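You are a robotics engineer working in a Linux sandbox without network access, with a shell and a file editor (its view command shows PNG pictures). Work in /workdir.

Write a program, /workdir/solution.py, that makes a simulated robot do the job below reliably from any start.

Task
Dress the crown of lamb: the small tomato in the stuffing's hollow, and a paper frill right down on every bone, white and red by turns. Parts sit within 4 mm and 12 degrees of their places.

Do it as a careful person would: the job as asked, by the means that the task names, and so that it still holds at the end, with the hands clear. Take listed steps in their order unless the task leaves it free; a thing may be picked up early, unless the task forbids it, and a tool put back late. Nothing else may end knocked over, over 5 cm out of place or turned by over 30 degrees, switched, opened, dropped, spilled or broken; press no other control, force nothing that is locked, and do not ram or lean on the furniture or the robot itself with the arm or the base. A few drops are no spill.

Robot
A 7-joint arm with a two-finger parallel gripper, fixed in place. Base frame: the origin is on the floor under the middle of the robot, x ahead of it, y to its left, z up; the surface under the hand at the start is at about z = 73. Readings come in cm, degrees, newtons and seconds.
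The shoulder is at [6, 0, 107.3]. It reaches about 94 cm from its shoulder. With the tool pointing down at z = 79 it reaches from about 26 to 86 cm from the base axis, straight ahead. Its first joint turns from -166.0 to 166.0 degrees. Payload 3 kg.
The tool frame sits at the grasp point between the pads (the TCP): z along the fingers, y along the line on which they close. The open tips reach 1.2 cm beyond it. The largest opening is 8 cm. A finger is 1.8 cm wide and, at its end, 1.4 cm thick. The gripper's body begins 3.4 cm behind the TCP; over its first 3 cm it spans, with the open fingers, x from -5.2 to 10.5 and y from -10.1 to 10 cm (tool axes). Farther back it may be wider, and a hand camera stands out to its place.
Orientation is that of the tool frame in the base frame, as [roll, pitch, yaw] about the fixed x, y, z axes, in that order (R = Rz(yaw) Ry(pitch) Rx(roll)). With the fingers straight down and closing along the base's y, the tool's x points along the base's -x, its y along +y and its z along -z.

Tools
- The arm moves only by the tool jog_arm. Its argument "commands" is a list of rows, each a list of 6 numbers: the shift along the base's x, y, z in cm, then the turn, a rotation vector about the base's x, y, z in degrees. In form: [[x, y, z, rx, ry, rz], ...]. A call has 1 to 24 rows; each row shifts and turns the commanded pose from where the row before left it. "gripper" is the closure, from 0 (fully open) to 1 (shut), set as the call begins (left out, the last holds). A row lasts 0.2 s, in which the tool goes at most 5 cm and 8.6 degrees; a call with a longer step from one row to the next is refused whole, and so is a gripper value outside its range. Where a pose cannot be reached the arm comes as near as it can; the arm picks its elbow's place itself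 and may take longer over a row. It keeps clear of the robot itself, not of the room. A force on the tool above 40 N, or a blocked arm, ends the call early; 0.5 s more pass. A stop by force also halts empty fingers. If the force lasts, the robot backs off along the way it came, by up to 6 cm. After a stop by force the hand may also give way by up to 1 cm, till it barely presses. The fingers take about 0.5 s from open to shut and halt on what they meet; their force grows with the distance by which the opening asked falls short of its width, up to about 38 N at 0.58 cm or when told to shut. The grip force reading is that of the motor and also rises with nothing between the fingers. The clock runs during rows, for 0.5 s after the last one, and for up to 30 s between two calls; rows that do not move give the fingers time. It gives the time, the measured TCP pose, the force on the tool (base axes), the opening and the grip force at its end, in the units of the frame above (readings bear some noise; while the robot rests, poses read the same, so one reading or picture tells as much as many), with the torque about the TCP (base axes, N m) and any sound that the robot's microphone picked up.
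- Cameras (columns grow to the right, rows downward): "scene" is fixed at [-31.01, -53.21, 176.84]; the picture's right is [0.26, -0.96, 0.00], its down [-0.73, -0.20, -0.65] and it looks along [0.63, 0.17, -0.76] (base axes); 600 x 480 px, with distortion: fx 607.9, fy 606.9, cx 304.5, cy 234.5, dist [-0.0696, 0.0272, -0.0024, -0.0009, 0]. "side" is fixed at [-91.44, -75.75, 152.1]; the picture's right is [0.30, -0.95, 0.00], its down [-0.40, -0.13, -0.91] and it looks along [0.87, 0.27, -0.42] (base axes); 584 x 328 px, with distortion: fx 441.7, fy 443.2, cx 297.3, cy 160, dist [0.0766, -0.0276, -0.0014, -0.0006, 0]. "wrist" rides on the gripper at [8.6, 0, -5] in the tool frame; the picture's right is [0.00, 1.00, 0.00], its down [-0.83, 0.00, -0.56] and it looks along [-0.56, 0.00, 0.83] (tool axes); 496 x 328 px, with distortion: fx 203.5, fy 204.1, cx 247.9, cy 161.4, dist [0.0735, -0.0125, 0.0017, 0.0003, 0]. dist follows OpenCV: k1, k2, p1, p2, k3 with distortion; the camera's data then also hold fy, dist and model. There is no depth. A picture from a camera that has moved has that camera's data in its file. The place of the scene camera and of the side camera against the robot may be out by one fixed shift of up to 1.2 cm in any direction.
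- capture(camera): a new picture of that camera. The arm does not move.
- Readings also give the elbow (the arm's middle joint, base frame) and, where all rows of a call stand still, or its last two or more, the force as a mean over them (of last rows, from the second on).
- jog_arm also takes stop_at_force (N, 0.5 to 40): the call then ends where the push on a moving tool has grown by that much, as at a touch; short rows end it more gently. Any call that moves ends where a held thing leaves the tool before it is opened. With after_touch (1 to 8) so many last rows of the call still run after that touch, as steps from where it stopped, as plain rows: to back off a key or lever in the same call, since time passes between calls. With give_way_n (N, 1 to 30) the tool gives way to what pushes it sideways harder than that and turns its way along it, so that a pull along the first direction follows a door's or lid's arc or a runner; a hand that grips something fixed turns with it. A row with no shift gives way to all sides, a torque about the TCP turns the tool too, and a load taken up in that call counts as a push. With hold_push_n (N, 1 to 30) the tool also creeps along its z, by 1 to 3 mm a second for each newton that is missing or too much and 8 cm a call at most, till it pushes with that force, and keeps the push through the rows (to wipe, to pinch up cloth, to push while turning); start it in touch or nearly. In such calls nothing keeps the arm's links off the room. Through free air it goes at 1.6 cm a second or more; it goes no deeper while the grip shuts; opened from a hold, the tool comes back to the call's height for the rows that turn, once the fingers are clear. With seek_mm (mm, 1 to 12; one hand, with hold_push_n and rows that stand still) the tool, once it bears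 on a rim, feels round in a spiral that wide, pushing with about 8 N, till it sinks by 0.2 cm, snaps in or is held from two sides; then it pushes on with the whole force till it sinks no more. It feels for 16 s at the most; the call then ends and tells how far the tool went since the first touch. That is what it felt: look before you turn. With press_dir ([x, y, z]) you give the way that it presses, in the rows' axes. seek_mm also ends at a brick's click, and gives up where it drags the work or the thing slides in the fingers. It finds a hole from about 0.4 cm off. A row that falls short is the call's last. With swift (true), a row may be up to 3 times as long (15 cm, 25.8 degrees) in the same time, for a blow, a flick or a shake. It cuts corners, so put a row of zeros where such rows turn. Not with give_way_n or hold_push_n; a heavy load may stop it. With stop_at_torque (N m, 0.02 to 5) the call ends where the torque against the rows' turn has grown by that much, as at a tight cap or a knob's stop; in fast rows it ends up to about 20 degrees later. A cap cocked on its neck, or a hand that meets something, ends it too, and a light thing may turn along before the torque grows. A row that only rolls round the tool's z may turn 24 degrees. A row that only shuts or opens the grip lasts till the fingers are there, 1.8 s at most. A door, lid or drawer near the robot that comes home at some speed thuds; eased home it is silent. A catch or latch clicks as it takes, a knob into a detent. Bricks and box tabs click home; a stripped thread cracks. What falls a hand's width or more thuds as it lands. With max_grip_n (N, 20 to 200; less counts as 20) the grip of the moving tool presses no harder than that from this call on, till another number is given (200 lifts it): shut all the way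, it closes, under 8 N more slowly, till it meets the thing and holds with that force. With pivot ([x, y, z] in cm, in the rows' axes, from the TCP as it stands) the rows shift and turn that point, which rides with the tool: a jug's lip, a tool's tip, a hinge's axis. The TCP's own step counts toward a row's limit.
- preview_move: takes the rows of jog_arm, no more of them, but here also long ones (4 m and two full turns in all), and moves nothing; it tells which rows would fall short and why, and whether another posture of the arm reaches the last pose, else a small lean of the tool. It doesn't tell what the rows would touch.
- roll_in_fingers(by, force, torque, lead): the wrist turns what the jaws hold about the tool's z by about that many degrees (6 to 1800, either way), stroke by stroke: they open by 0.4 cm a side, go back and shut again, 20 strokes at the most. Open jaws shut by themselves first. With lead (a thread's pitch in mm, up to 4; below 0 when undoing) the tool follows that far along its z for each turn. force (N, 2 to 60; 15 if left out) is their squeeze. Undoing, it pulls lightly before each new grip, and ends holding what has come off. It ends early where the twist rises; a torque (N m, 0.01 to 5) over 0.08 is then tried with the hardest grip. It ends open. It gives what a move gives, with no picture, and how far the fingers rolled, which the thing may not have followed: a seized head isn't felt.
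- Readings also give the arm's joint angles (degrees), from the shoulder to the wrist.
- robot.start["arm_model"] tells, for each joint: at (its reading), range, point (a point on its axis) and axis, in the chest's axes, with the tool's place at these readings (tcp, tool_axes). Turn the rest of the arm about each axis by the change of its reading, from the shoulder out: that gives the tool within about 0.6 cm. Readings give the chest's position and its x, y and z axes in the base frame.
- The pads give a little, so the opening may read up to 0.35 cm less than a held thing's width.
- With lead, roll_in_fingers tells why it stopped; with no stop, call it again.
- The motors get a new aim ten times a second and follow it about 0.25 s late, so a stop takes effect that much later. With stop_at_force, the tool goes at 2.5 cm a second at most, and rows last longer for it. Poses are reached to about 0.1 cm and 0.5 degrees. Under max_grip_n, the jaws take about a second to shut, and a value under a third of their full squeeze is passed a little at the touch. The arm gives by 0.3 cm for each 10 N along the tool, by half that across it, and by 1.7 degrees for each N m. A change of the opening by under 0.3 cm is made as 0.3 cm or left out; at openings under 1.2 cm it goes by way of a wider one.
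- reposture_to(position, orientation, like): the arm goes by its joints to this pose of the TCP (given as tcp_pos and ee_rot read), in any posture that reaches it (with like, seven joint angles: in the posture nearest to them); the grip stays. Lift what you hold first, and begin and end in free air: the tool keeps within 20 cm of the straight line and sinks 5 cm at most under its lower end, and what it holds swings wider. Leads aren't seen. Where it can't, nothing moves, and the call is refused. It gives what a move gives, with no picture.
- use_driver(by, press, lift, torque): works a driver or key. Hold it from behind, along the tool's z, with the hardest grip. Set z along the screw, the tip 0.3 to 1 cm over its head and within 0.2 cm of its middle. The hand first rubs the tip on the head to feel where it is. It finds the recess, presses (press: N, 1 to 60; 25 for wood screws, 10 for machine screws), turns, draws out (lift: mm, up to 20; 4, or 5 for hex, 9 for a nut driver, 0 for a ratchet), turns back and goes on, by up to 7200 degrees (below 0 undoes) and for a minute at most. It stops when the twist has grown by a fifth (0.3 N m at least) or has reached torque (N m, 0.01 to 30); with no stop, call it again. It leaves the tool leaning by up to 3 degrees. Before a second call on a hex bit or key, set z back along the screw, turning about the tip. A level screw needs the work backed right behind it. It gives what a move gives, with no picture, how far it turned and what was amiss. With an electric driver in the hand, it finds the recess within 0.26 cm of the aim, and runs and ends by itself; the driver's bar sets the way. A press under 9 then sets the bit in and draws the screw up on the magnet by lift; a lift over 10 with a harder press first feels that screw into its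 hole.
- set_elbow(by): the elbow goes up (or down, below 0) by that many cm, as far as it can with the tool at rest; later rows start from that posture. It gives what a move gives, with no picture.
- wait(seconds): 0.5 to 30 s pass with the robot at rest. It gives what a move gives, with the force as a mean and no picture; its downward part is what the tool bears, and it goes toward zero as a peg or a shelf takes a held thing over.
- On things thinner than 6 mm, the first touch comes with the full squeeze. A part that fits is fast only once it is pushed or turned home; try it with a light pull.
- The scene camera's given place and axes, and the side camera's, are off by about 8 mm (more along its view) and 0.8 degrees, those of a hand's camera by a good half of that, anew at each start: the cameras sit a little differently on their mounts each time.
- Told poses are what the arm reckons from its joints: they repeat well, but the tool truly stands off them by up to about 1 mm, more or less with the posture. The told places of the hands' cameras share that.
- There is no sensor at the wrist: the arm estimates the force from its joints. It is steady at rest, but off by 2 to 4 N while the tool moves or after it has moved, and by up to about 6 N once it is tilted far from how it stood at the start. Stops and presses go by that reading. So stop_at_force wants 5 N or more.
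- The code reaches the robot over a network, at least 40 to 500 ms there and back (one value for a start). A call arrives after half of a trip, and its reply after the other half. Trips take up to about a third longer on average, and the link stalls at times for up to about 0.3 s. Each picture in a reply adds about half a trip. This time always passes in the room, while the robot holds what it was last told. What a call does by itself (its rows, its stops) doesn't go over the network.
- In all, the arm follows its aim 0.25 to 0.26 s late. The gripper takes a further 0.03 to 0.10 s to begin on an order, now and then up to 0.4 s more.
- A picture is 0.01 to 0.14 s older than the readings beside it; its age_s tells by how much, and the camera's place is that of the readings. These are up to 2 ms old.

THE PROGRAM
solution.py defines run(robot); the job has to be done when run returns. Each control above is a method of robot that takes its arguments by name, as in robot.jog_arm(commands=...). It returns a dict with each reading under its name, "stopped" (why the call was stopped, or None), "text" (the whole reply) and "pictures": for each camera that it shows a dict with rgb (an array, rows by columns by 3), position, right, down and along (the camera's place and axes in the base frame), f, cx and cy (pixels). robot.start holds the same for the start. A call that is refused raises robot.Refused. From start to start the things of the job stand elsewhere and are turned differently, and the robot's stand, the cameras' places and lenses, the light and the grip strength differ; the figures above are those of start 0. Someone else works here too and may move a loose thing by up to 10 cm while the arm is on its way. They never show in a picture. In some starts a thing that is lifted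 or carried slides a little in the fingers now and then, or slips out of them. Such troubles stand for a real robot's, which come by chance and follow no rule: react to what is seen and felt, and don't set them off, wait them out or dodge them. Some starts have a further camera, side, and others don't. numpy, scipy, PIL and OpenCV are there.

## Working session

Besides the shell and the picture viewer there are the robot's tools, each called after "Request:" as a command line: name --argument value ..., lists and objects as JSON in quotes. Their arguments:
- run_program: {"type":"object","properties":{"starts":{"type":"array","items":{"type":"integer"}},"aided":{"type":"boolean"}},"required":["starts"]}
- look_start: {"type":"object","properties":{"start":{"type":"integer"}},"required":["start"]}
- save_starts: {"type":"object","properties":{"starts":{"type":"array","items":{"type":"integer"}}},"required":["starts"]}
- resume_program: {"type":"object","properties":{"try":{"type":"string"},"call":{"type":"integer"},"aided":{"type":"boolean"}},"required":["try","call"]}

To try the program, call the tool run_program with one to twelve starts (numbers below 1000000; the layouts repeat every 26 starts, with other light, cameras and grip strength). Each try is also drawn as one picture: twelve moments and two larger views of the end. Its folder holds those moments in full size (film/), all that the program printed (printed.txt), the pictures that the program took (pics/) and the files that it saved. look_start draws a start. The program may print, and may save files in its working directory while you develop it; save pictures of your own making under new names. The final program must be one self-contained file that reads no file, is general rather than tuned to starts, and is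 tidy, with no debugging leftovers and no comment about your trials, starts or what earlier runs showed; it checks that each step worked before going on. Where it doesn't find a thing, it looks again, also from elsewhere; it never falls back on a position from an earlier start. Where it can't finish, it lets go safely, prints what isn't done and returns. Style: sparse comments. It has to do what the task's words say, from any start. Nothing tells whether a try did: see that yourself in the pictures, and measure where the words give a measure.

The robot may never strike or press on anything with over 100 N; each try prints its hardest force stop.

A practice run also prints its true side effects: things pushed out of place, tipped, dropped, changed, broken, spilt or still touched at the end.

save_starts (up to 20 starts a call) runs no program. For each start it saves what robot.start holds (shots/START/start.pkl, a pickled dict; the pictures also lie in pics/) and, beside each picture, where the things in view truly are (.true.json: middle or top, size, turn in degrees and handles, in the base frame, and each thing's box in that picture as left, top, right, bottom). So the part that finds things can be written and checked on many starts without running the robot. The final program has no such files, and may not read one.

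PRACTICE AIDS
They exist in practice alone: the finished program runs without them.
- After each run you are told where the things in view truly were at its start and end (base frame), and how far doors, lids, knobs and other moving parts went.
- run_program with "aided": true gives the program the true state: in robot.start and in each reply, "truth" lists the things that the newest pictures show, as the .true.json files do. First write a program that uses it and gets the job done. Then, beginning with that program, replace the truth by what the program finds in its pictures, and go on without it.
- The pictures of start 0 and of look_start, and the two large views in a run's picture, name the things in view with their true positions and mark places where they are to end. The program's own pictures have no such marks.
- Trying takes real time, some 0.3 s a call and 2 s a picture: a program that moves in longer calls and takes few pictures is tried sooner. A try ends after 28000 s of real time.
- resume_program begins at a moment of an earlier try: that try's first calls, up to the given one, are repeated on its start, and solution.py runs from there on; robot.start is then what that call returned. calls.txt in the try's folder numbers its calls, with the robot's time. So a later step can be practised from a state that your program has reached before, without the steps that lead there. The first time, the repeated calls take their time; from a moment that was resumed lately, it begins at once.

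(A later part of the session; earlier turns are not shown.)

```bash
cd /workdir && ls && wc -l src/*.py && cat build.py && cat dev/log.py && cat ed.py
```

```text
build.py
calib.pkl
data.py
dev
ed.py
ev.sh
lay.py
lib.py
mk_models.py
models
mont.py
old
p1.txt
p2.txt
pics
pm.py
rep.py
rl.py
runs
shots
solution.py
src
start0
t_b2.py
t_board.py
t_col.py
t_crown.py
t_dress.py
t_ex.py
t_fr.py
t_one.py
t_plan.py
t_room.py
t_room2.py
t_shape.py
t_so.py
t_st.py
t_stereo.py
t_stock.py
t_stress.py
t_sv.py
t_tom.py
t_tom2.py
t_white.py
t_why.py
t_x.py
v
  125 src/a_geom.py
  166 src/b_view.py
  170 src/c_crown.py
  233 src/d_things.py
  148 src/e_room.py
   77 src/f_chain.py
  121 src/g_space.py
  107 src/h_arm.py
  284 src/i_scene.py
  165 src/j_plan.py
  172 src/k_job.py
 1768 total
import glob,sys
def source(extra=()):
    return ''.join(open(f).read() for f in sorted(glob.glob('/workdir/src/*.py'))+list(extra))
if __name__=='__main__':
    open('/workdir/solution.py','w').write(source(sys.argv[1:]))


import pickle, time, sys
class Spy:
    def __init__(s,robot): s.r=robot; s.start=robot.start; s.Refused=robot.Refused; s.log=[]; s.last=robot.start; s.n=0; s.truth=[]; s.known={}; s.pic=0; s.t0=time.time(); s.f=open('notes.txt','w')
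    def __getattr__(s,name):
        def call(**kw):
            s.n+=1
            r=getattr(s.r,name)(**kw)
            if name=='capture':
                s.truth=r.get('truth',[]); s.pic=s.n
                s.log.append(dict(kind='pic',n=s.n,camera=kw['camera'],truth=s.truth,last={k:v for k,v in s.last.items() if k not in('pictures','truth','text')}))
            elif 'tcp_pos' in r:
                s.last=r
                if r.get('stopped') and not ('row 9' in r['stopped'] and 'force' in r['stopped']) or 'sound' in r.get('text','').lower() or 'heard' in r.get('text','').lower(): s.f.write(f"   call {s.n} {name} {str(r.get('stopped'))[:48]} at {r['tcp_pos']} {[l for l in r['text'].splitlines() if 'sound' in l.lower() or 'heard' in l.lower()]}\n")
            return r
        return call
    def save(s): pickle.dump(({k:v for k,v in s.start.items() if k!='pictures'},s.log),open('log.pkl','wb'))
def plain(v):
    if isinstance(v,(Frill,Tomato)): return dict(colour=v.colour,head=v.head,axis=v.axis)
    if isinstance(v,Move): return dict(thing=plain(v.thing),goal=plain(v.goal),bone=v.bone,grip=dict(vars(v.grip)),taken=v.taken,left=v.left,cost=v.cost)
    if isinstance(v,Scene): return dict(crown=v.crown.values,mount=v.arm.mount,wood=v.wood,loose=[plain(t) for t in v.loose],seated={b:plain(t) for b,t in v.seated.items()},tomato=v.tomato and plain(v.tomato))
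    return v
def nearest(p,name=('paper frill','small tomato')):
    T=[t for t in SPY.truth if t['name'] in name]
    return min(T,key=lambda t:norm(np.array(t['centre'])-p)) if T else None
def note(*words,**kw):
    s=SPY; L=s.last; out=[str(w) for w in words]
    R=Rotation.from_euler('xyz',L['ee_rot'],degrees=True).as_matrix(); P=np.array(L['tcp_pos'])
    s.log.append(dict(kind='note',tag=str(words[0]),pic=s.pic,**{k:plain(v) for k,v in kw.items()}))
    for k,v in kw.items():
        if isinstance(v,Move):
            g=v.grip
            if words[0]=='move':
                a=np.degrees(np.arctan2(g.axes[0,2],-g.axes[2,2])); tilt=lambda R:np.degrees(np.arccos(-R[2,2]))
                kind='skew%.0f'%np.degrees(np.arcsin(g.axes[1,2])) if len(g.shut)==3 else 'tube' if g.shut[0]<2 else 'head'
                out.append(f"{v.thing.colour} {v.thing.middle.round(1)} ax{v.thing.axis.round(2)} {kind} a{a:.0f} t{tilt(v.taken[1]):.0f}/{tilt(v.left[1]):.0f} ->{v.bone if v.bone is not None else v.goal.middle.round(1)} c{v.cost:.1f}")
            else:
                h=v.goal if words[0] in('left','checked') else g.held(v.thing,P,R); t=nearest(h.middle)
                if t: out.append(f"true-exp {((t['centre']-h.middle)@(np.eye(3) if h is v.goal else R)).round(2)} tilt {t['tilt']}/{np.degrees(np.arccos(min(h.axis[2],1))):.0f}")
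                out.append(f"gap {L['finger_gap']} f {L['grasp_force']}")
        elif isinstance(v,(Frill,Tomato)):
            t=nearest(v.middle); out.append(f"{k} {(v.middle-t['centre']).round(2) if t else v.middle.round(2)}")
        elif isinstance(v,Scene): out.append(f"loose {[len(v.lying(c)) for c in COLOURS]} wanted {[v.wanted(c) for c in COLOURS]} board {v.board is not None} clutter {len(v.clutter[0]) if v.clutter else None}")
        elif isinstance(v,(float,np.floating,np.ndarray)): out.append(f"{k} {np.round(np.float64(v),2)}")
        else: out.append(f"{k} {v}")
    s.f.write(f"{s.pic:4d} t{L['t']:.0f}/{time.time()-s.t0:.0f} "+' '.join(out)+'\n'); s.f.flush()
_run=run
def run(robot):
    global SPY
    SPY=Spy(robot)
    try: _run(SPY)
    finally: SPY.save()
A,B,C,D,R,F,G,H,I,J,K=['/workdir/src/'+n+'.py' for n in('a_geom','b_view','c_crown','d_things','e_room','f_chain','g_space','h_arm','i_scene','j_plan','k_job')]
def sub(p,a,b,n=1):
    s=open(p).read(); assert s.count(a)>=1,(p,a); assert n==0 or s.count(a)==n,(p,a,s.count(a)); open(p,'w').write(s.replace(a,b))
def span(p,a,b,new):
    s=open(p).read(); assert s.count(a)==1,(a,s.count(a)); i=s.index(a); j=s.index(b,i+1) if b else len(s); open(p,'w').write(s[:i]+new+s[j:])
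```

```bash
cd /workdir && cat src/a_geom.py src/b_view.py src/c_crown.py
```

```text
"""Dress a crown of lamb: the tomato into the hollow, then white and red frills on alternate bones.

Lengths are in cm and angles in degrees, in the base frame unless said otherwise.
"""
import itertools
from contextlib import contextmanager
from functools import cache, cached_property

import cv2
import numpy as np
from scipy import ndimage as ndi
from scipy.optimize import linear_sum_assignment
from scipy.spatial import cKDTree
from scipy.spatial.distance import cdist
from scipy.spatial.transform import Rotation

TABLE = 73.0
UP = np.array([0.0, 0.0, 1.0])

# Sizes of the things; heights are over the table.
PLATTER_RADIUS, PLATTER_RIM = 13.0, 2.0
BONE_RING, BONE_TOP, BONE_LEAN, BONE_RADIUS = 8.35, 14.32, 16.0, 0.46
FRILL_LENGTH, TUBE_RADIUS, HEAD_RADIUS, HEAD_AT, SEAT_DEPTH = 4.8, 0.78, 1.28, 4.0, 3.05
LYING_SLOPE = 7.0
TOMATO_RADIUS, TOMATO_MIDDLE, HOLLOW = 2.25, 1.8, 9.1
BOARD_HALF, BOARD_TOP, PEG_TOP = np.array([11.5, 8.25]), 1.0, 2.6
PEG_GRID = np.array([[x, y] for x in (-8.7, -2.9, 2.9, 8.7) for y in (-5.6, 0.0, 5.6)])
CLUTTER_HEIGHT, WALL_GAP = 17.0, 1.0
COLOURS = ('tomato', 'white', 'red')
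LIFT, DROP = 7.0, 0.15

# The hand as boxes in the tool frame, by lowest and highest corner; a finger's y counts from its pad.
FINGER_BOXES = np.array([[[-0.9, 0.0, -0.9], [0.9, 1.45, 1.2]], [[-0.95, 0.3, -1.6], [0.95, 1.9, -0.9]],
                         [[-1.0, 0.6, -2.3], [1.0, 2.3, -1.6]], [[-1.1, 0.8, -4.2], [1.1, 2.65, -2.3]]])
HAND_BOXES = np.array([[[-2.1, -10.2, -5.5], [2.1, 10.2, -3.4]], [[-3.0, -10.3, -11.0], [3.0, 10.3, -5.0]],
                       [[-5.3, -1.6, -8.3], [-2.9, 1.6, -4.5]], [[7.5, -1.3, -8.5], [11.1, 1.3, -5.0]],
                       [[3.0, -1.0, -10.0], [8.3, 1.0, -7.0]], [[-4.2, -9.0, -16.0], [4.2, 10.5, -11.0]]])

# Pixels by which each colour seems to spread past its true border.
EDGE_BLEED = {'white': 0.5, 'red': -0.55, 'tomato': 0.0}


class Trouble(Exception):
    """A step could not be done."""


class NoWay(Trouble):
    """The arm has not moved, because it cannot get there."""


def norm(v):
    return np.sqrt(np.einsum('...i,...i', v, v))


def unit(v):
    v = np.asarray(v, float)
    return v / np.maximum(norm(v), 1e-9)[..., None]


def level(azimuth):
    a = np.radians(azimuth)
    return np.stack([np.cos(a), np.sin(a), np.zeros_like(a)], -1)


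def bearing(v):
    return np.degrees(np.arctan2(v[..., 1], v[..., 0]))


def wrap(angle):
    return (angle + 180) % 360 - 180


def turn(rotvec):
    rotvec = np.asarray(rotvec, float)
    flat = Rotation.from_rotvec(rotvec.reshape(-1, 3), degrees=True).as_matrix()
    return flat.reshape(rotvec.shape + (3,))


def turn_between(start, end):
    """Rotation vector that takes one orientation to another."""
    delta = end @ np.swapaxes(start, -1, -2)
    flat = Rotation.from_matrix(delta.reshape(-1, 3, 3)).as_rotvec(degrees=True)
    return flat.reshape(delta.shape[:-1])


def frame(z, x_hint):
    z, x = np.broadcast_arrays(unit(z), np.asarray(x_hint, float))
    x = unit(x - z * (x * z).sum(-1, keepdims=True))
    return np.stack([x, np.cross(z, x), z], -1)


def square_to(axis, angles):
    """Unit vectors at right angles to an axis."""
    axes = frame(axis, UP if abs(axis[2]) < 0.9 else [1.0, 0.0, 0.0])
    return level(angles) @ axes.T


def corners(boxes):
    return boxes[..., np.array(list(np.ndindex(2, 2, 2))), np.arange(3)]


def finger_corners(gap):
    one = corners(FINGER_BOXES) + [0, gap / 2, 0]
    return np.concatenate([one, one * [1, -1, 1]])


def grid(*spans):
    return np.stack(np.meshgrid(*spans, indexing='ij'), -1).reshape(-1, len(spans))


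def snapped(points, step):
    """The distinct nodes of a grid that lie nearest to the points."""
    return np.unique(np.round(points / step), axis=0) * step


def away_from(points, centres, radii):
    """Distance from each point to the nearest of the balls."""
    radii, distance = np.broadcast_to(radii, len(centres)), np.full(len(points), np.inf)
    for radius in np.unique(radii):
        distance = np.minimum(distance, cKDTree(centres[radii == radius]).query(points)[0] - radius)
    return distance


def note(*words, **named):
    pass


def sample(image, uv):
    """Bilinear look-up at pixel coordinates of any shape."""
    flat = np.asarray(uv, np.float32).reshape(-1, 2)
    count = len(flat)
    flat = np.pad(flat, ((0, 1024 - count % 1024), (0, 0))).reshape(-1, 1024, 2)
    out = cv2.remap(image, flat, None, cv2.INTER_LINEAR, borderMode=cv2.BORDER_REPLICATE)
    return out.reshape((-1,) + image.shape[2:])[:count].reshape(np.shape(uv)[:-1] + image.shape[2:])


def blur(image, sigma):
    return cv2.GaussianBlur(np.asarray(image, np.float32), (0, 0), sigma)


class View:
    """A picture, its camera and its colour maps."""

    def __init__(self, picture):
        self.rgb = np.asarray(picture['rgb'])[..., :3]
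        self.size = np.array(self.rgb.shape[1::-1])
        self.told_at = np.array(picture['position'], float)
        axes = np.column_stack([picture['right'], picture['down'], picture['along']])
        self.told_axes = Rotation.from_matrix(axes).as_matrix()
        self.focal = np.array([picture['f'], picture.get('fy', picture['f'])], float)
        self.middle = np.array([picture['cx'], picture['cy']], float)
        self.dist = np.array(picture.get('dist', np.zeros(5)), float)
        self.correct(np.zeros(6))
        self.hidden = np.zeros(self.rgb.shape[:2], np.uint8)

    @cached_property
    def light(self):
        return np.log(blur(self.rgb, 0.8) + 6).mean(-1)

    @cached_property
    def shade(self):
        return blur(np.sqrt(self.rgb), 0.7)

    @cached_property
    def rough(self):
        return np.clip(blur(abs(self.light - blur(self.light, 2.5)), 1.5) / 0.035 - 1, -1, 1)

    @cached_property
    def detail(self):
        return blur(abs(self.light - blur(self.light, 1.2)), 1.5)

    def hues(self):
        """Logarithms of red over blue (warmth) and of red over green."""
        log = np.log(blur(self.rgb, 0.8) + 6)
        return log[..., 0] - log[..., 2], log[..., 0] - log[..., 1]

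    def sort_colours(self, wood):
        """Maps that tell red, white and orange things from the wood, whose warmth is given."""
        warm, red = self.hues()
        crimson = 2 * red - warm
        reddish = cv2.dilate(crimson, np.ones((5, 5))) > 0.4
        plain = cv2.erode(np.float32((abs(warm - wood) < 0.27) & ~reddish), np.ones((5, 5)))
        ground = (blur(plain * warm, 20) + 0.002 * wood) / (blur(plain, 20) + 0.002)
        orange = cv2.morphologyEx(red - 0.35 * warm, cv2.MORPH_CLOSE, np.ones((7, 7)))
        self.tints = {'red': (crimson - 0.5) / 0.3, 'white': (ground - 0.17 - warm) / 0.13,
                      'tomato': (orange - 0.28) / 0.1}
        self.wood = np.uint8((warm > wood - 0.22) & (self.tints['white'] < 0) & ~reddish)

    def colour(self, name):
        """From -1 to 1: how surely each pixel has this colour."""
        return np.clip(self.tints[name], -1, 1)

    def correct(self, mount):
        self.at = self.told_at + self.told_axes @ mount[:3]
        self.axes = self.told_axes @ turn(mount[3:])

    def project(self, points):
        local = (np.asarray(points, float) - self.at) @ self.axes
        depth = np.maximum(local[..., 2], 0.5)
        x, y = np.clip(local[..., 0] / depth, -1.6, 1.6), np.clip(local[..., 1] / depth, -1.2, 1.2)
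        k1, k2, p1, p2, k3 = self.dist
        r = x * x + y * y
        gain = 1 + r * (k1 + r * (k2 + r * k3))
        u = x * gain + 2 * p1 * x * y + p2 * (r + 2 * x * x)
        v = y * gain + p1 * (r + 2 * y * y) + 2 * p2 * x * y
        return np.where(local[..., 2:] > 0.5, np.stack([u, v], -1) * self.focal + self.middle, -99.0)

    def shows(self, uv):
        inside = (uv >= 1).all(-1) & (uv <= self.size - 2).all(-1)
        return inside & (sample(self.hidden, uv) == 0)

    def rays(self, uv):
        uv = np.asarray(uv, float)
        matrix = np.array([[self.focal[0], 0, self.middle[0]], [0, self.focal[1], self.middle[1]], [0, 0, 1]])
        flat = cv2.undistortPoints(uv.reshape(-1, 1, 2), matrix, self.dist).reshape(uv.shape)
        return unit(np.concatenate([flat, np.ones(uv.shape[:-1] + (1,))], -1) @ self.axes.T)

    def on_level(self, uv, height):
        rays = self.rays(uv)
        return self.at + rays * ((height - self.at[2]) / np.minimum(rays[..., 2], -1e-3))[..., None]

    def hide(self, shapes, margin):
        """Mark the pixels that convex shapes cover."""
        for shape in shapes:
            hull = cv2.convexHull(np.round(self.project(shape)).astype(np.int32))
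            cv2.fillConvexPoly(self.hidden, hull, 1)
            cv2.polylines(self.hidden, [hull], True, 1, 2 * margin)

    def across(self, points, normals):
        """Pixels of outline points, the outward direction there, and pixels to the cm."""
        uv = self.project(points)
        step = (self.project(points + 0.02 * normals) - uv) / 0.02
        return uv, unit(step), norm(step)


def strongest_edges(view, points, normals, reach):
    """Near each outline point the strongest edge: its pixel, the outward direction and a weight."""
    uv, out, scale = view.across(points, normals)
    steps = np.linspace(-1, 1, 33)
    line = uv[:, None] + (np.maximum(reach * scale, 1.5)[:, None] * steps)[..., None] * out[:, None]
    half = 0.5 * out[:, None]
    strength = norm(sample(view.shade, line + half) - sample(view.shade, line - half))
    best = np.argmax(strength * np.exp(-0.5 * steps ** 2), 1)
    usable = view.shows(line).all(1) & (best > 0) & (best < len(steps) - 1)
    return line[np.arange(len(uv)), best], out, usable * np.minimum(strength.max(1), 1)


def fit_outline(outline, values, views, reaches, prior, edges=strongest_edges):
    """Move values till outline(values, view) lies on the edges; also gives the share of points that agree."""
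    for reach in reaches:
        found = [edges(view, *outline(values, view), reach) for view in views]
        weights = np.concatenate([weight for _, _, weight in found])

        def misses(trial):
            parts = [((view.project(outline(trial, view)[0]) - uv) * out).sum(1)
                     for view, (uv, out, _) in zip(views, found)]
            return np.concatenate(parts + [prior(trial)])

        miss = misses(values)
        slope = np.column_stack([(misses(values + nudge) - miss) / 0.01 for nudge in 0.01 * np.eye(len(values))])
        step, trust = np.zeros(len(values)), np.ones(len(miss))
        for spread in np.array([8, 4, 2, 1, 1, 1]) * max(0.6, 3 * reach):
            left = (miss + slope @ step)[:len(weights)]
            trust[:len(weights)] = weights / (1 + (left / spread) ** 2)
            step = -np.linalg.solve(slope.T * trust @ slope + 1e-3 * np.eye(len(values)), slope.T * trust @ miss)
        values = values + step
    return values, (weights * (abs(left) < 1)).mean()


def raised_points(view, others):
    """Points of whatever stands over the table, from a view and others taken just beside it."""
    uv = np.stack(np.meshgrid(*(np.arange(0.0, size, 2) for size in view.size)), -1)
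    rays, drop = view.rays(uv), view.at[2] - TABLE
    steps = rays / np.maximum(-rays[..., 2:], 0.05)
    falls = 1 / np.linspace(1 / (drop + 1.5), 1 / max(drop - 21, 9), 56)
    details = [other.light - blur(other.light, 3) for other in others]
    own = sample(view.light - blur(view.light, 3), uv)
    match = np.zeros((len(falls),) + own.shape, np.float32)
    for layer, fall in zip(match, falls):
        for other, detail in zip(others, details):
            there = other.project(view.at + fall * steps)
            theirs = sample(detail, there)
            layer += other.shows(there) * blur(own * theirs, 1.6) / (blur(own ** 2 + theirs ** 2, 1.6) / 2 + 2e-4)
    match /= len(others)
    index, best = match.argmax(0), match.max(0)
    rival = np.where(abs(np.arange(len(falls))[:, None, None] - index) > 5, match, -1).max(0)
    good = (best > 0.75) & (best > rival + 0.12) & (best > match[falls > drop - 0.6].max(0) + 0.15)
    good &= view.shows(uv) & (index < len(falls) - 1) & (rays[..., 2] < -0.4)
    patches, _ = ndi.label(good)
    good &= np.bincount(patches.ravel())[patches] > 14
    return view.at + falls[index[good], None] * steps[good]


def spot_crown(view):
    """Rough place of the crown: a pale ring on darker wood, with brown meat and yellow stuffing in it."""
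    x, y = np.meshgrid(np.arange(-30.0, 95), np.arange(-90.0, 91))
    spots = np.stack([x, y, np.full(x.shape, TABLE)], -1).reshape(-1, 3)
    spots = spots[(norm(spots[:, :2]) > 30) & (norm(spots[:, :2]) < 95)]
    spots = spots[view.shows(view.project(spots + 6 * UP))]
    if not len(spots):
        return None, 0.0
    toward = bearing(view.at - spots)[:, None]

    def ring(image, radius, height, angles):
        return sample(image, view.project(spots[:, None] + radius * level(toward + angles) + height * UP))

    front, around = np.arange(-100, 101, 12.5), np.arange(0, 360, 30)
    warm, red = view.hues()
    rim = ring(warm, 11.6, PLATTER_RIM, front)
    outside = ring(warm, 16.5, 0, front)
    meat = ring(warm, 7.5, 4.5, front * 0.6)
    yellow = warm - 2 * red
    stuffing = np.concatenate([ring(yellow, radius, 10, around) for radius in (1.5, 3.5)], 1)
    parts = [np.clip((outside - rim) / 0.4, -1, 1).mean(1), np.clip((meat - rim) / 0.4, -1, 1).mean(1),
             np.clip((stuffing.mean(1) - ring(yellow, 7.5, 4.5, front * 0.6).mean(1)) / 0.5, -1, 1)]
    score = np.min(parts, 0) + np.mean(parts, 0)
    best = np.argmax(score)
    near = (score > score[best] - 0.1) & (norm(spots - spots[best]) < 4)
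    return spots[near].mean(0), score[best] / 2


class Crown:
    """The roast with its twelve bones, and the platter under it."""

    def __init__(self, values):
        self.values = np.array(values[:5], float)
        self.middle, self.platter = np.append(values[:2], TABLE), np.append(values[3:5], TABLE)
        self.outward = level(values[2] + 30.0 * np.arange(12))
        lean = np.radians(BONE_LEAN)
        self.axes = np.sin(lean) * self.outward + np.cos(lean) * UP
        self.tips = self.middle + BONE_RING * self.outward + BONE_TOP * UP
        self.seats = self.tips - SEAT_DEPTH * self.axes
        self.hollow = self.middle + (HOLLOW + TOMATO_MIDDLE) * UP

    def frill(self, bone, colour):
        """A frill as it sits right down on a bone."""
        return Frill(colour, self.seats[bone] + HEAD_AT * self.axes[bone], self.axes[bone])

    def balls(self):
        bones = self.tips[:, None] - np.arange(0.15, 5, 0.7)[:, None] * self.axes[:, None]
        around = level(np.arange(0.0, 360, 15))
        rim = self.platter + (PLATTER_RADIUS - 0.35) * level(np.arange(0.0, 360, 3)) + (PLATTER_RIM - 0.35) * UP
        parts = [(bones.reshape(-1, 3), 0.52), (self.middle + 5.3 * around + 4.0 * UP, 3.6),
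                 (self.middle + 5.0 * around + 7.7 * UP, 2.6), (rim, 0.4)]
        return np.concatenate([centres for centres, _ in parts]), np.concatenate([[r] * len(c) for c, r in parts])

    def distance(self, points):
        """Distance from the platter's dish and from the stuffing."""
        radius, height = norm((points - self.platter)[..., :2]), points[..., 2] - TABLE
        dish = np.clip(PLATTER_RIM - 0.4 * (PLATTER_RADIUS - radius), 0.7, PLATTER_RIM)
        return np.minimum(np.maximum(radius - PLATTER_RADIUS, height - dish), np.maximum(radius - 6, height - 10))

    def hides(self, eye, points):
        """Whether the roast's body stands between the eye and each point."""
        rays = eye - points
        rise = np.maximum(rays[..., 2], 1e-3)
        hidden = np.zeros(rise.shape, bool)
        for height, radius in ((3, 8.4), (5, 8.6), (7, 8.0), (9, 7.4), (10.5, 7.2)):
            share = (TABLE + height - points[..., 2]) / rise
            hidden |= (share > 0) & (norm((points + share[..., None] * rays - self.middle)[..., :2]) < radius)
        return hidden

    def bone_outline(self, eye, dressed):
        """Fifteen points for each bone, on its outline or, if it is dressed, on that of the frill's tube."""
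        side = unit(np.cross(self.axes, self.tips - eye))
        over, dressed = np.cross(side, self.axes), np.reshape(dressed, (-1, 1))
        points, normals = [], []
        for bare, tube in zip(np.linspace(0.5, 3.5, 6), np.linspace(0.6, 2.8, 6)):
            for normal in (side, -side):
                points.append(self.tips + np.where(dressed, TUBE_RADIUS * normal - tube * self.axes,
                                                   BONE_RADIUS * normal - bare * self.axes))
                normals.append(normal)
        for angle in (-0.5, 0, 0.5):
            normals.append(np.cos(angle) * over + np.sin(angle) * side)
            points.append(self.tips + np.where(dressed, 0.9 * self.axes + 1.1 * normals[-1], 0.33 * normals[-1]))
        return np.concatenate(points), np.concatenate(normals)

    def rim(self):
        around = level(np.arange(0.0, 360, 6))
        return self.platter + PLATTER_RADIUS * around + PLATTER_RIM * UP, around

    def outline(self, eye, dressed):
        return tuple(map(np.concatenate, zip(self.bone_outline(eye, dressed), self.rim())))

    def edges(self, views, dressed):
        """For each bone, how strong the edges are along its outline."""
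        total = count = 0
        for view in views:
            uv, out, scale = view.across(*self.bone_outline(view.at, dressed))
            step, shown = 0.15 * scale[:, None] * out, view.shows(uv)
            change = np.minimum(norm(sample(view.shade, uv + step) - sample(view.shade, uv - step)), 3)
            total, count = total + (change * shown).reshape(-1, 12).sum(0), count + shown.reshape(-1, 12).sum(0)
        return total / (count + 10)

    def stands_out(self, view, dressed):
        """How much better the view suits the crown where it is thought to be than half a centimetre off."""
        shifts = [[0.5, 0, 0], [-0.5, 0, 0], [0, 0.5, 0], [0, -0.5, 0], [0, 0, 3.5], [0, 0, -3.5]]
        others = [Crown(self.values + [*shift, 0, 0]).edges([view], dressed).sum() for shift in shifts]
        return self.edges([view], dressed).sum() / (max(others) + 1e-6)


def find_platter(views, near, reach):
    """Middle of the pale disc, and how well it stands out."""
    around = level(np.arange(0.0, 360, 10))
    for step in (reach / 10, 0.25):
        spots = near + step * np.array([[x, y, 0] for x in range(-10, 11) for y in range(-10, 11)])
        total = count = 0
        for view in views:
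            inner, outer = (view.project(spots[:, None] + (PLATTER_RADIUS + shift) * around + PLATTER_RIM * UP)
                            for shift in (-0.4 - step, 0.4 + step))
            seen = view.shows(inner) & view.shows(outer)
            warm = view.hues()[0]
            contrast = np.clip((sample(warm, outer) - sample(warm, inner)) / 0.3, -1, 1)
            total, count = total + (seen * contrast).sum(1), count + seen.sum(1)
        score = total / (count + 6)
        near = spots[np.argmax(score)]
    return near, score.max()


def find_bones(views, platter):
    """The crown, turned so that most edges run along its bones or their frills."""
    crowns = [Crown([*(platter[:2] + [x, y]), phase, *platter[:2]])
              for x, y, phase in grid([-0.4, 0, 0.4], [-0.4, 0, 0.4], np.arange(0, 30, 1.5))]
    return max(crowns, key=lambda crown: np.maximum(crown.edges(views, False), crown.edges(views, True)).sum())


def dressed_bones(views, crown):
    """Which bones bear a frill: those with a ruffled head over the tip and a tube in place of the thin bone."""
    heads = np.array([crown.frill(bone, 'white').inside()[:10] for bone in range(12)])
    ruffled = []
    for view in views:
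        uv = view.project(heads)
        ruffled.append(np.where(view.shows(uv).all(1), sample(view.rough, uv).mean(1), 1))
    thick = np.log((crown.edges(views, True) + 0.01) / (crown.edges(views, False) + 0.01))
    return np.sort(ruffled, 0)[:3].mean(0) + thick > 0.3


def fit_crown(views, platter, mount, stiffness):
    """Fit the crown and the mount of the hand's camera together, beginning with the platter's rim."""
    def fit(values, reaches, outline):
        def seen(values, view):
            view.correct(values[5:])
            return outline(Crown(values), view.at)

        values, share = fit_outline(seen, values, views, reaches, lambda values: (values[5:] - mount) * stiffness)
        for view in views:
            view.correct(values[5:])
        return values, share

    values, _ = fit(np.concatenate([platter[:2], [0], platter[:2], mount]), (1, 0.7, 0.4, 0.3), lambda crown, _: crown.rim())
    values[:5] = find_bones(views, Crown(values).platter).values
    for reaches in ((0.45, 0.3), (0.3, 0.2, 0.12)):
        dressed = dressed_bones(views, Crown(values))
        values, share = fit(values, reaches, lambda crown, eye: crown.outline(eye, dressed))
    return Crown(values), values[5:], share


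def wood_warmth(views, crown):
    ring = crown.platter + np.array([15.0, 17, 19])[:, None, None] * level(np.arange(0.0, 360, 5))
    values = [sample(view.hues()[0], uv)[view.shows(uv)] for view in views for uv in [view.project(ring)]]
    return float(np.percentile(np.concatenate(values), 55))
```

```bash
cd /workdir && cat src/d_things.py src/e_room.py
```

```text
def colour_edges(colour):
    """An edge finder for the border of a thing of this colour."""
    def edges(view, points, normals, reach):
        uv, out, scale = view.across(points, normals)
        steps = np.linspace(-1, 1, 33)
        line = uv[:, None] + (np.maximum(reach * scale, 2)[:, None] * steps)[..., None] * out[:, None]
        tint, half = np.clip(view.tints[colour], -2.5, 2.5), 0.8 * out[:, None]
        fall = sample(tint, line - half) - sample(tint, line + half)
        best = np.argmax(fall * np.exp(-0.5 * steps ** 2), 1)
        edge = line[np.arange(len(uv)), best]
        inner, outer = (sample(view.colour(colour), edge + shift * out) for shift in (-2.5, 2.5))
        usable = view.shows(line).all(1) & (best > 0) & (best < len(steps) - 1)
        edge, weight = edge - EDGE_BLEED[colour] * out, usable * np.clip(np.minimum(inner + 0.3, 0.5 - outer), 0, 1)
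        if colour == 'white':
            beyond = line[:, -1] + 3 * out
            on_white = sample(view.colour(colour), np.stack([line[:, 0], line[:, -1], beyond])).min(0) > 0.3
            on_white &= sample(view.detail, beyond) < 0.03
            plain, _, strength = strongest_edges(view, points, normals, reach)
            edge[on_white], weight[on_white] = plain[on_white], strength[on_white]
        return edge, out, weight
    return edges


def spheroid_outline(middle, axis, radius, half_height, eye, count):
    normals = square_to(unit(middle - eye), np.arange(count) * 360 / count)
    stretched = radius ** 2 * normals + (half_height ** 2 - radius ** 2) * np.outer(normals @ axis, axis)
    return middle + stretched / np.sqrt((stretched * normals).sum(1))[:, None], normals


class Frill:
    """A paper tube with a ruffled head; the axis runs from the open foot to the head."""

    def __init__(self, colour, head, axis):
        self.colour, self.head, self.axis = colour, np.array(head, float), unit(axis)
        self.foot = self.head - HEAD_AT * self.axis
        self.middle = self.at(FRILL_LENGTH / 2)
        self.upright, self.sure = self.axis[2] > 0.999, False

    def put(self, head, axis):
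        return Frill(self.colour, head, axis)

    def at(self, height):
        return self.foot + np.multiply.outer(height, self.axis)

    def balls(self):
        rim = self.at(HEAD_AT + 0.1) + 0.62 * square_to(self.axis, np.arange(0.0, 360, 45))
        return np.concatenate([self.at(np.array([0.5, 1.3, 2.1, 2.9])), rim]), np.repeat([0.85, 0.72], [4, 8])

    def outline(self, eye):
        side = unit(np.cross(self.axis, self.middle - eye))
        over = np.cross(side, self.axis)
        points, normals = map(list, spheroid_outline(self.at(3.92), self.axis, 1.21, 0.96, eye, 20))
        for normal in (side, -side):
            points += list(self.at(np.linspace(0.3, 2.7, 6)) + TUBE_RADIUS * normal)
            normals += [normal] * 6
        away = -np.sign(self.axis @ (eye - self.foot)) * np.sign(over @ (self.foot - eye))
        for angle in np.linspace(-0.9, 0.9, 5):
            spoke = away * np.cos(angle) * over + np.sin(angle) * side
            rim = np.cross(np.cross(self.axis, spoke), self.foot - eye)
            points.append(self.at(0.1) + TUBE_RADIUS * spoke)
            normals.append(unit(rim) * np.sign(rim @ (spoke - self.axis)))
        return np.array(points), np.array(normals)

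    def inside(self):
        """Points well within the head and the tube."""
        head = self.at(3.85) + 0.7 * square_to(self.axis, np.arange(0.0, 360, 36))
        return np.concatenate([head, self.at(np.linspace(0.6, 2.8, 5))])

    def fitted(self, views, reaches, resting=False):
        """The frill as the views show it; a resting one keeps its height and its slope."""
        sides = square_to(self.axis, np.array([0.0, 90]))
        stiffness = [1, 1, 300, 300, 300 if abs(self.axis[2]) > 0.999 else 1] if resting else 1

        def moved(values):
            return Frill(self.colour, self.head + values[:3], self.axis + values[3:] @ sides / HEAD_AT)

        values, share = fit_outline(lambda values, view: moved(values).outline(view.at), np.zeros(5), views, reaches,
                                    lambda values: values * stiffness, colour_edges(self.colour))
        return moved(values), share

    def rests(self, floor):
        """The frill standing, lying and upside down on a floor of this height."""
        sloped = np.cos(np.radians(LYING_SLOPE)) * level(bearing(self.axis)) + np.sin(np.radians(LYING_SLOPE)) * UP
        return [Frill(self.colour, [*self.head[:2], floor + height], axis)
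                for height, axis in ((HEAD_AT, UP), (HEAD_RADIUS, sloped), (FRILL_LENGTH - HEAD_AT, -UP))]


class Tomato:
    colour, axis, upright, sure = 'tomato', UP, True, False

    def __init__(self, middle):
        self.middle = self.head = np.array(middle, float)

    def put(self, middle, _axis):
        return Tomato(middle)

    def balls(self):
        return self.middle + 0.5 * level(np.arange(0.0, 360, 60)), np.full(6, 1.85)

    def outline(self, eye):
        return spheroid_outline(self.middle + 0.17 * UP, UP, TOMATO_RADIUS, TOMATO_MIDDLE, eye, 32)

    def inside(self):
        return self.middle + 1.7 * level(np.arange(0.0, 360, 30))

    def fitted(self, views, reaches, resting=False):
        stiffness = [1, 1, 300 if resting else 1]
        values, share = fit_outline(lambda values, view: Tomato(values).outline(view.at), self.middle, views, reaches,
                                    lambda values: (values - self.middle) * stiffness, colour_edges(self.colour))
        return Tomato(values), share


def showing(thing, views, crown):
    """The views in which the whole thing should be seen."""
    points = thing.inside()
    return [view for view in views
            if view.shows(view.project(points)).all() and not crown.hides(view.at, points).any()]


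def filled(thing, view):
    """From -1 to 1: how well the thing's place in the view is filled with its colour."""
    return sample(view.colour(thing.colour), view.project(thing.inside())).mean()


def ruffled(frill, view):
    """From 0 to 1: how surely the frill's head shows fine detail wherever its tube does not hide it."""
    ray = unit(frill.head - view.at)
    points = frill.head + np.concatenate([radius * square_to(ray, np.arange(0.0, 360, 45)) for radius in (0.35, 0.85)])
    hidden = norm(np.cross(ray, points[:, None] - frill.at(np.arange(0, 3, 0.4)))).min(1) < TUBE_RADIUS
    detail = np.where(hidden & (ray @ frill.axis > 0), 1, sample(view.detail, view.project(points)))
    return min(np.percentile(detail, 15) / 0.03, 1)


def absent(thing, view, crown):
    """Whether the view shows the place of the thing's head, and shows something else there."""
    points = thing.inside()[:10]
    uv = view.project(points)
    uv = uv[view.shows(uv) & ~crown.hides(view.at, points)]
    if len(uv) < 4:
        return False
    if thing.colour == 'white':
        return sample(view.rough, uv).mean() < 0.5 or sample(view.colour('red'), uv).mean() > 0
    return sample(view.colour(thing.colour), uv).mean() < 0.2


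def blobs(views, crown, spots, maps, radius):
    """Spots at which a ball of this radius shows in the maps, the best first; steep views count most."""
    total, count = np.zeros(len(spots)), np.zeros(len(spots))
    sizes = 3 * 1.4 ** np.arange(8)
    for view, image in zip(views, maps):
        uv = view.project(spots)
        seen = np.flatnonzero(view.shows(uv) & ~crown.hides(view.at, spots))
        pixels = radius * view.focal[0] / ((spots[seen] - view.at) @ view.axes[:, 2])
        layers = np.stack([sample(blur(image, size * 0.45), uv[seen]) for size in sizes])
        weight = unit(view.at - spots[seen])[:, 2] ** 4
        total[seen] += weight * layers[abs(np.log(pixels / sizes[:, None])).argmin(0), np.arange(len(seen))]
        count[seen] += weight
    score = total / (count + 0.4)
    spots, score = spots[score > 0.25], score[score > 0.25]
    found = []
    while len(spots) and len(found) < 40:
        found.append(spots[np.argmax(score)])
        far = norm(spots - found[-1]) > 1.6 * radius
        spots, score = spots[far], score[far]
    return found


def all_directions(count):
    index = np.arange(count) + 0.5
    height = 1 - 2 * index / count
    return level(137.508 * index) * np.sqrt(1 - height ** 2)[:, None] + np.outer(height, UP)


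def frill_at(colour, head, views, crown):
    """The frill whose tube best fits a head seen at this place."""
    axes = all_directions(500)
    axes = axes[(head[2] - HEAD_AT * axes[:, 2] > TABLE - 0.7) & ((axes[:, 2] > -0.5) | (head[2] < TABLE + 2.8))]
    tube = head - np.linspace(1.4, 3.7, 5)[:, None] * axes[:, None]
    total = 0
    for view in views:
        uv, rays = view.project(tube), unit(tube - view.at)
        seen = view.shows(uv) & ~crown.hides(view.at, tube) & (norm(np.cross(rays, head - tube)) > HEAD_RADIUS)
        across = np.multiply.outer([[0.45, 1.1], [-0.45, -1.1]], unit(np.cross(axes[:, None], rays)))
        shades = sample(view.shade, view.project(tube + across))
        edged = np.minimum(norm(shades[:, 0] - shades[:, 1]), 1.5).mean(0) / 1.5
        total = total + (seen * (sample(blur(view.colour(colour), 2), uv) + edged - 1.4)).mean(1)
    return Frill(colour, head, axes[np.argmax(total + 0.02 * axes[:, 2])])


def measured(thing, views, crown, board):
    """The thing fitted to the views, as resting on the table or the board where that fits as well, and its support."""
    near = sorted(showing(thing, views, crown), key=lambda view: norm(view.at - thing.middle))[:12]
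    for reaches in ((0.7, 0.5), (0.5, 0.35, 0.25)):
        views = [view for view in near if filled(thing, view) > 0]
        if len(views) < 2:
            return thing, 0
        thing, share = thing.fitted(views, reaches)
    if isinstance(thing, Frill):
        floor = TABLE + BOARD_TOP * bool(board and board.distance(thing.head * [1, 1, 0] + TABLE * UP) < 0)
        for rest in thing.rests(floor):
            if abs(rest.head[2] - thing.head[2]) < 0.6 and rest.axis @ thing.axis > 0.7:
                rest, rest_share = rest.fitted(views, (0.5, 0.35, 0.25), resting=True)
                if rest_share > 0.88 * share:
                    thing, share = rest, rest_share
                    break
    share *= (np.median([filled(thing, view) for view in views]) > 0.5) * min(len(views) / len(near) + 0.15, 1)
    if thing.colour == 'white':
        share *= np.median([ruffled(thing, view) for view in views])
    rays = unit([view.at - thing.middle for view in views])
    thing.sure = thing.upright and share > 0.5 and (rays @ rays.T).min() < np.cos(np.radians(18))
    return thing, share


def overlap(thing, others):
    return any(away_from(thing.balls()[0], *other.balls()).min() < 0.1 for other in others)


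def find_things(colour, mains, views, crown, board, spots):
    """The things of a colour with their support, the best first; the main views are searched, all are fitted to."""
    if colour == 'tomato':
        maps = [np.clip(np.minimum(view.tints['tomato'], 4 - 3 * view.tints['red']), -1, 1) for view in mains]
        maps = [cv2.morphologyEx(image, cv2.MORPH_CLOSE, np.ones((17, 17))) for image in maps]
        found = [measured(Tomato(place), views, crown, board)
                 for place in blobs(mains, crown, spots, maps, TOMATO_RADIUS)[:6]]
    else:
        maps = [np.minimum(view.colour(colour), view.detail / 0.02 - 1 if colour == 'white' else 1) for view in mains]
        found = []
        for head in blobs(mains, crown, spots, maps, HEAD_RADIUS):
            if not any(norm(head - frill.middle) < 2.4 and frill.sure for frill, _ in found):
                found.append(measured(frill_at(colour, head, mains, crown), views, crown, board))
    return sorted((pair for pair in found if pair[1] > 0.2), key=lambda pair: -pair[1])


class Level:
    def __init__(self, height):
        self.height = height

    def distance(self, points):
        return points[..., 2] - self.height


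class Upright:
    """A wall or a leaning card that rises from a straight line on the table."""

    def __init__(self, point, facing, ends, views, crown):
        self.point, self.along = point, np.cross(UP, facing)
        self.normal, self.ends, self.behind = facing, (-np.inf, np.inf), WALL_GAP
        along, up = np.meshgrid(np.arange(max(ends[0], -30), min(ends[1], 30), 0.4), np.arange(3, 18, 0.4))
        best = 0.75
        for lean in np.radians(np.arange(0, 50, 2)):
            slope = np.cos(lean) * UP - np.sin(lean) * facing
            match = likeness(point + along[..., None] * self.along + up[..., None] * slope, views, crown)
            if match > best:
                best, self.normal, self.ends, self.behind = match, np.cross(self.along, slope), ends, 0

    def distance(self, points):
        offset = points - self.point
        along, ahead = offset @ self.along, offset @ self.normal + self.behind
        beside = np.maximum(self.ends[0] - along, along - self.ends[1])
        return np.hypot(np.maximum(ahead, 0), np.maximum(beside, 0)) + np.minimum(np.maximum(ahead, beside), 0)


def likeness(sheet, views, crown):
    """How well the views agree on a print that lies on this sheet of points."""
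    prints = []
    for view in views:
        uv = view.project(sheet)
        light = sample(view.light, uv)
        prints.append(((view.shows(uv) & ~crown.hides(view.at, sheet)) * (blur(light, 1) - blur(light, 5))).ravel())
    prints = np.array(prints)
    products, powers = prints @ prints.T, prints ** 2 @ (prints != 0).T
    pairs = np.triu_indices(len(views), 1)
    return products[pairs].sum() / (np.sqrt(powers * powers.T)[pairs].sum() + 0.002 * prints.shape[1])


class Room:
    """The bare table round the crown, and the uprights that bound it."""
    STEP = 0.5

    def __init__(self, views, crown, shoulder):
        span = np.arange(-60, 60.1, self.STEP)
        self.cells = crown.platter + np.stack([*np.meshgrid(span, span, indexing='ij'), np.zeros((len(span),) * 2)], -1)
        off_platter = norm(self.cells - crown.platter) > PLATTER_RADIUS + 1
        wood = weights = slope = 0
        for view in views:
            uv = view.project(self.cells)
            seen = view.shows(uv) & ~crown.hides(view.at, self.cells) & off_platter
            weight = ndi.binary_erosion(seen, iterations=2) * unit(view.at - self.cells)[..., 2] ** 3
            warmth = blur(sample(np.minimum(view.hues()[0], 1.1), uv), 0.8)
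            rise = np.stack([*np.gradient(warmth), np.zeros(seen.shape)], -1) / 0.07
            slope = slope + (weight / np.maximum(norm(rise), 1))[..., None] * rise
            wood, weights = wood + weight * sample(view.wood, uv), weights + weight
        self.seen = weights > 0.04
        self.bare = self.seen & (wood > 0.6 * weights)
        self.slope = slope / (weights[..., None] + 0.01)
        self.uprights = [Upright(point, facing, ends, views, crown) for point, facing, ends in self.borders()
                         if min((shoulder - point) @ facing, (crown.platter - point) @ facing) > PLATTER_RADIUS - 1]

    def look_up(self, grid, points):
        index = np.round((points - self.cells[0, 0])[..., :2] / self.STEP).astype(int)
        return grid[tuple(np.moveaxis(np.clip(index, 0, len(grid) - 1), -1, 0))]

    def borders(self):
        """Long straight lines at which the wood ends: a point, the direction toward the wood, and the two ends."""
        strong = norm(self.slope) > 0.6
        points, inward = self.cells[strong], unit(self.slope[strong])
        facings = level(np.arange(0.0, 360))
        for _ in range(10):
            bins = np.round((points - self.cells[0, 0]) @ facings.T + 200).astype(int)
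            aligned = facings @ inward.T > 0.96
            votes = [np.bincount(column[chosen], minlength=400) for column, chosen in zip(bins.T, aligned)]
            angle, offset = np.unravel_index(np.argmax(votes), (360, 400))
            on = (bins[:, angle] == offset) & aligned[angle]
            if on.sum() < 50:
                return
            for _ in range(3):
                point = points[on].mean(0)
                facing = np.linalg.svd(points[on, :2] - point[:2], full_matrices=False)[2][1]
                facing = np.append(facing * np.sign(facing @ facings[angle, :2]), 0)
                on = (abs((points - point) @ facing) < 1.3) & (inward @ facing > 0.93)
            points, inward = points[~on], inward[~on]
            along = np.arange(-60, 60.0, self.STEP)
            line = point + along[:, None] * np.cross(UP, facing)
            present = self.look_up(self.slope, line) @ facing > 0.4
            runs, _ = ndi.label(~ndi.binary_opening(self.look_up(self.seen, line) & ~present, iterations=4))
            lengths = np.bincount(runs, present & (runs > 0)) * self.STEP
            span = along[runs == lengths.argmax()]
            if lengths.max() > 25:
                yield point, facing, (span[0], span[-1])


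class Board:
    """The board with pegs on which the frills are kept."""

    def __init__(self, values):
        self.values = np.array(values, float)
        self.middle, self.axes = np.append(values[:2], TABLE), turn(values[2] * UP)

    def outline(self, eye=None):
        """Points along the upper edges or, on the sides that face an eye, along the lower ones."""
        normals = np.repeat(level(np.arange(0.0, 360, 90)), 12, 0)
        square = normals + np.tile(np.linspace(-0.9, 0.9, 12), 4)[:, None] * np.cross(UP, normals)
        points, normals = self.middle + square * [*BOARD_HALF, 0] @ self.axes.T, normals @ self.axes.T
        facing = np.zeros(len(points), bool) if eye is None else ((eye - points) * normals).sum(1) > 0
        return points + np.outer(~facing, BOARD_TOP * UP), normals

    def balls(self):
        pegs = np.array([[x, y, z] for x, y in PEG_GRID for z in (PEG_TOP - 1, PEG_TOP - 0.3)])
        return self.middle + pegs @ self.axes.T, np.full(len(pegs), 0.4)

    def distance(self, points):
        beyond = abs((points - self.middle) @ self.axes) - [*BOARD_HALF, BOARD_TOP]
        return norm(np.maximum(beyond, 0)) + np.minimum(beyond.max(-1), 0)


def find_board(views, crown):
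    """The board as a rectangle that is lighter than what lies round it; None if none stands out."""
    span, margin = np.arange(-60, 60.1, 0.5), 29
    cells = crown.platter + grid(span, span, [BOARD_TOP]).reshape(len(span), len(span), 3)
    slope = weights = 0
    for view in views:
        uv = view.project(cells)
        wooden = view.shows(uv) & (sample(view.wood, uv) > 0) & ~crown.hides(view.at, cells)
        weight = ndi.binary_erosion(wooden) * unit(view.at - cells)[..., 2] ** 3
        rise = np.stack(np.gradient(blur(sample(view.light, uv), 0.7)), -1) / 0.06
        slope, weights = slope + (weight / np.maximum(norm(rise), 1))[..., None] * rise, weights + weight
    slope, middles = slope / (weights[..., None] + 0.1), cells[margin:-margin, margin:-margin]
    best, board, size = 0.45, None, len(middles)
    for angle in np.arange(0.0, 180, 2):
        points, normals = Board([0, 0, angle]).outline()
        index = np.round(2 * points[:, :2]).astype(int).reshape(4, -1, 2) + margin
        sides = [-np.mean([slope[i:i + size, j:j + size] for i, j in side], 0) @ normal[:2]
                 for side, normal in zip(index, normals[::12])]
        score = np.sort(np.stack(sides, -1)) @ [0.3, 0.3, 0.2, 0.2]
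        if score.max() > best:
            best, board = score.max(), Board([*middles.reshape(-1, 3)[np.argmax(score), :2], angle])
    note(' ok board', score=best)
    return board and Board(fit_outline(lambda values, view: Board(values).outline(view.at), board.values, views,
                                       (0.6, 0.45, 0.3, 0.2), lambda values: values - board.values)[0])
```

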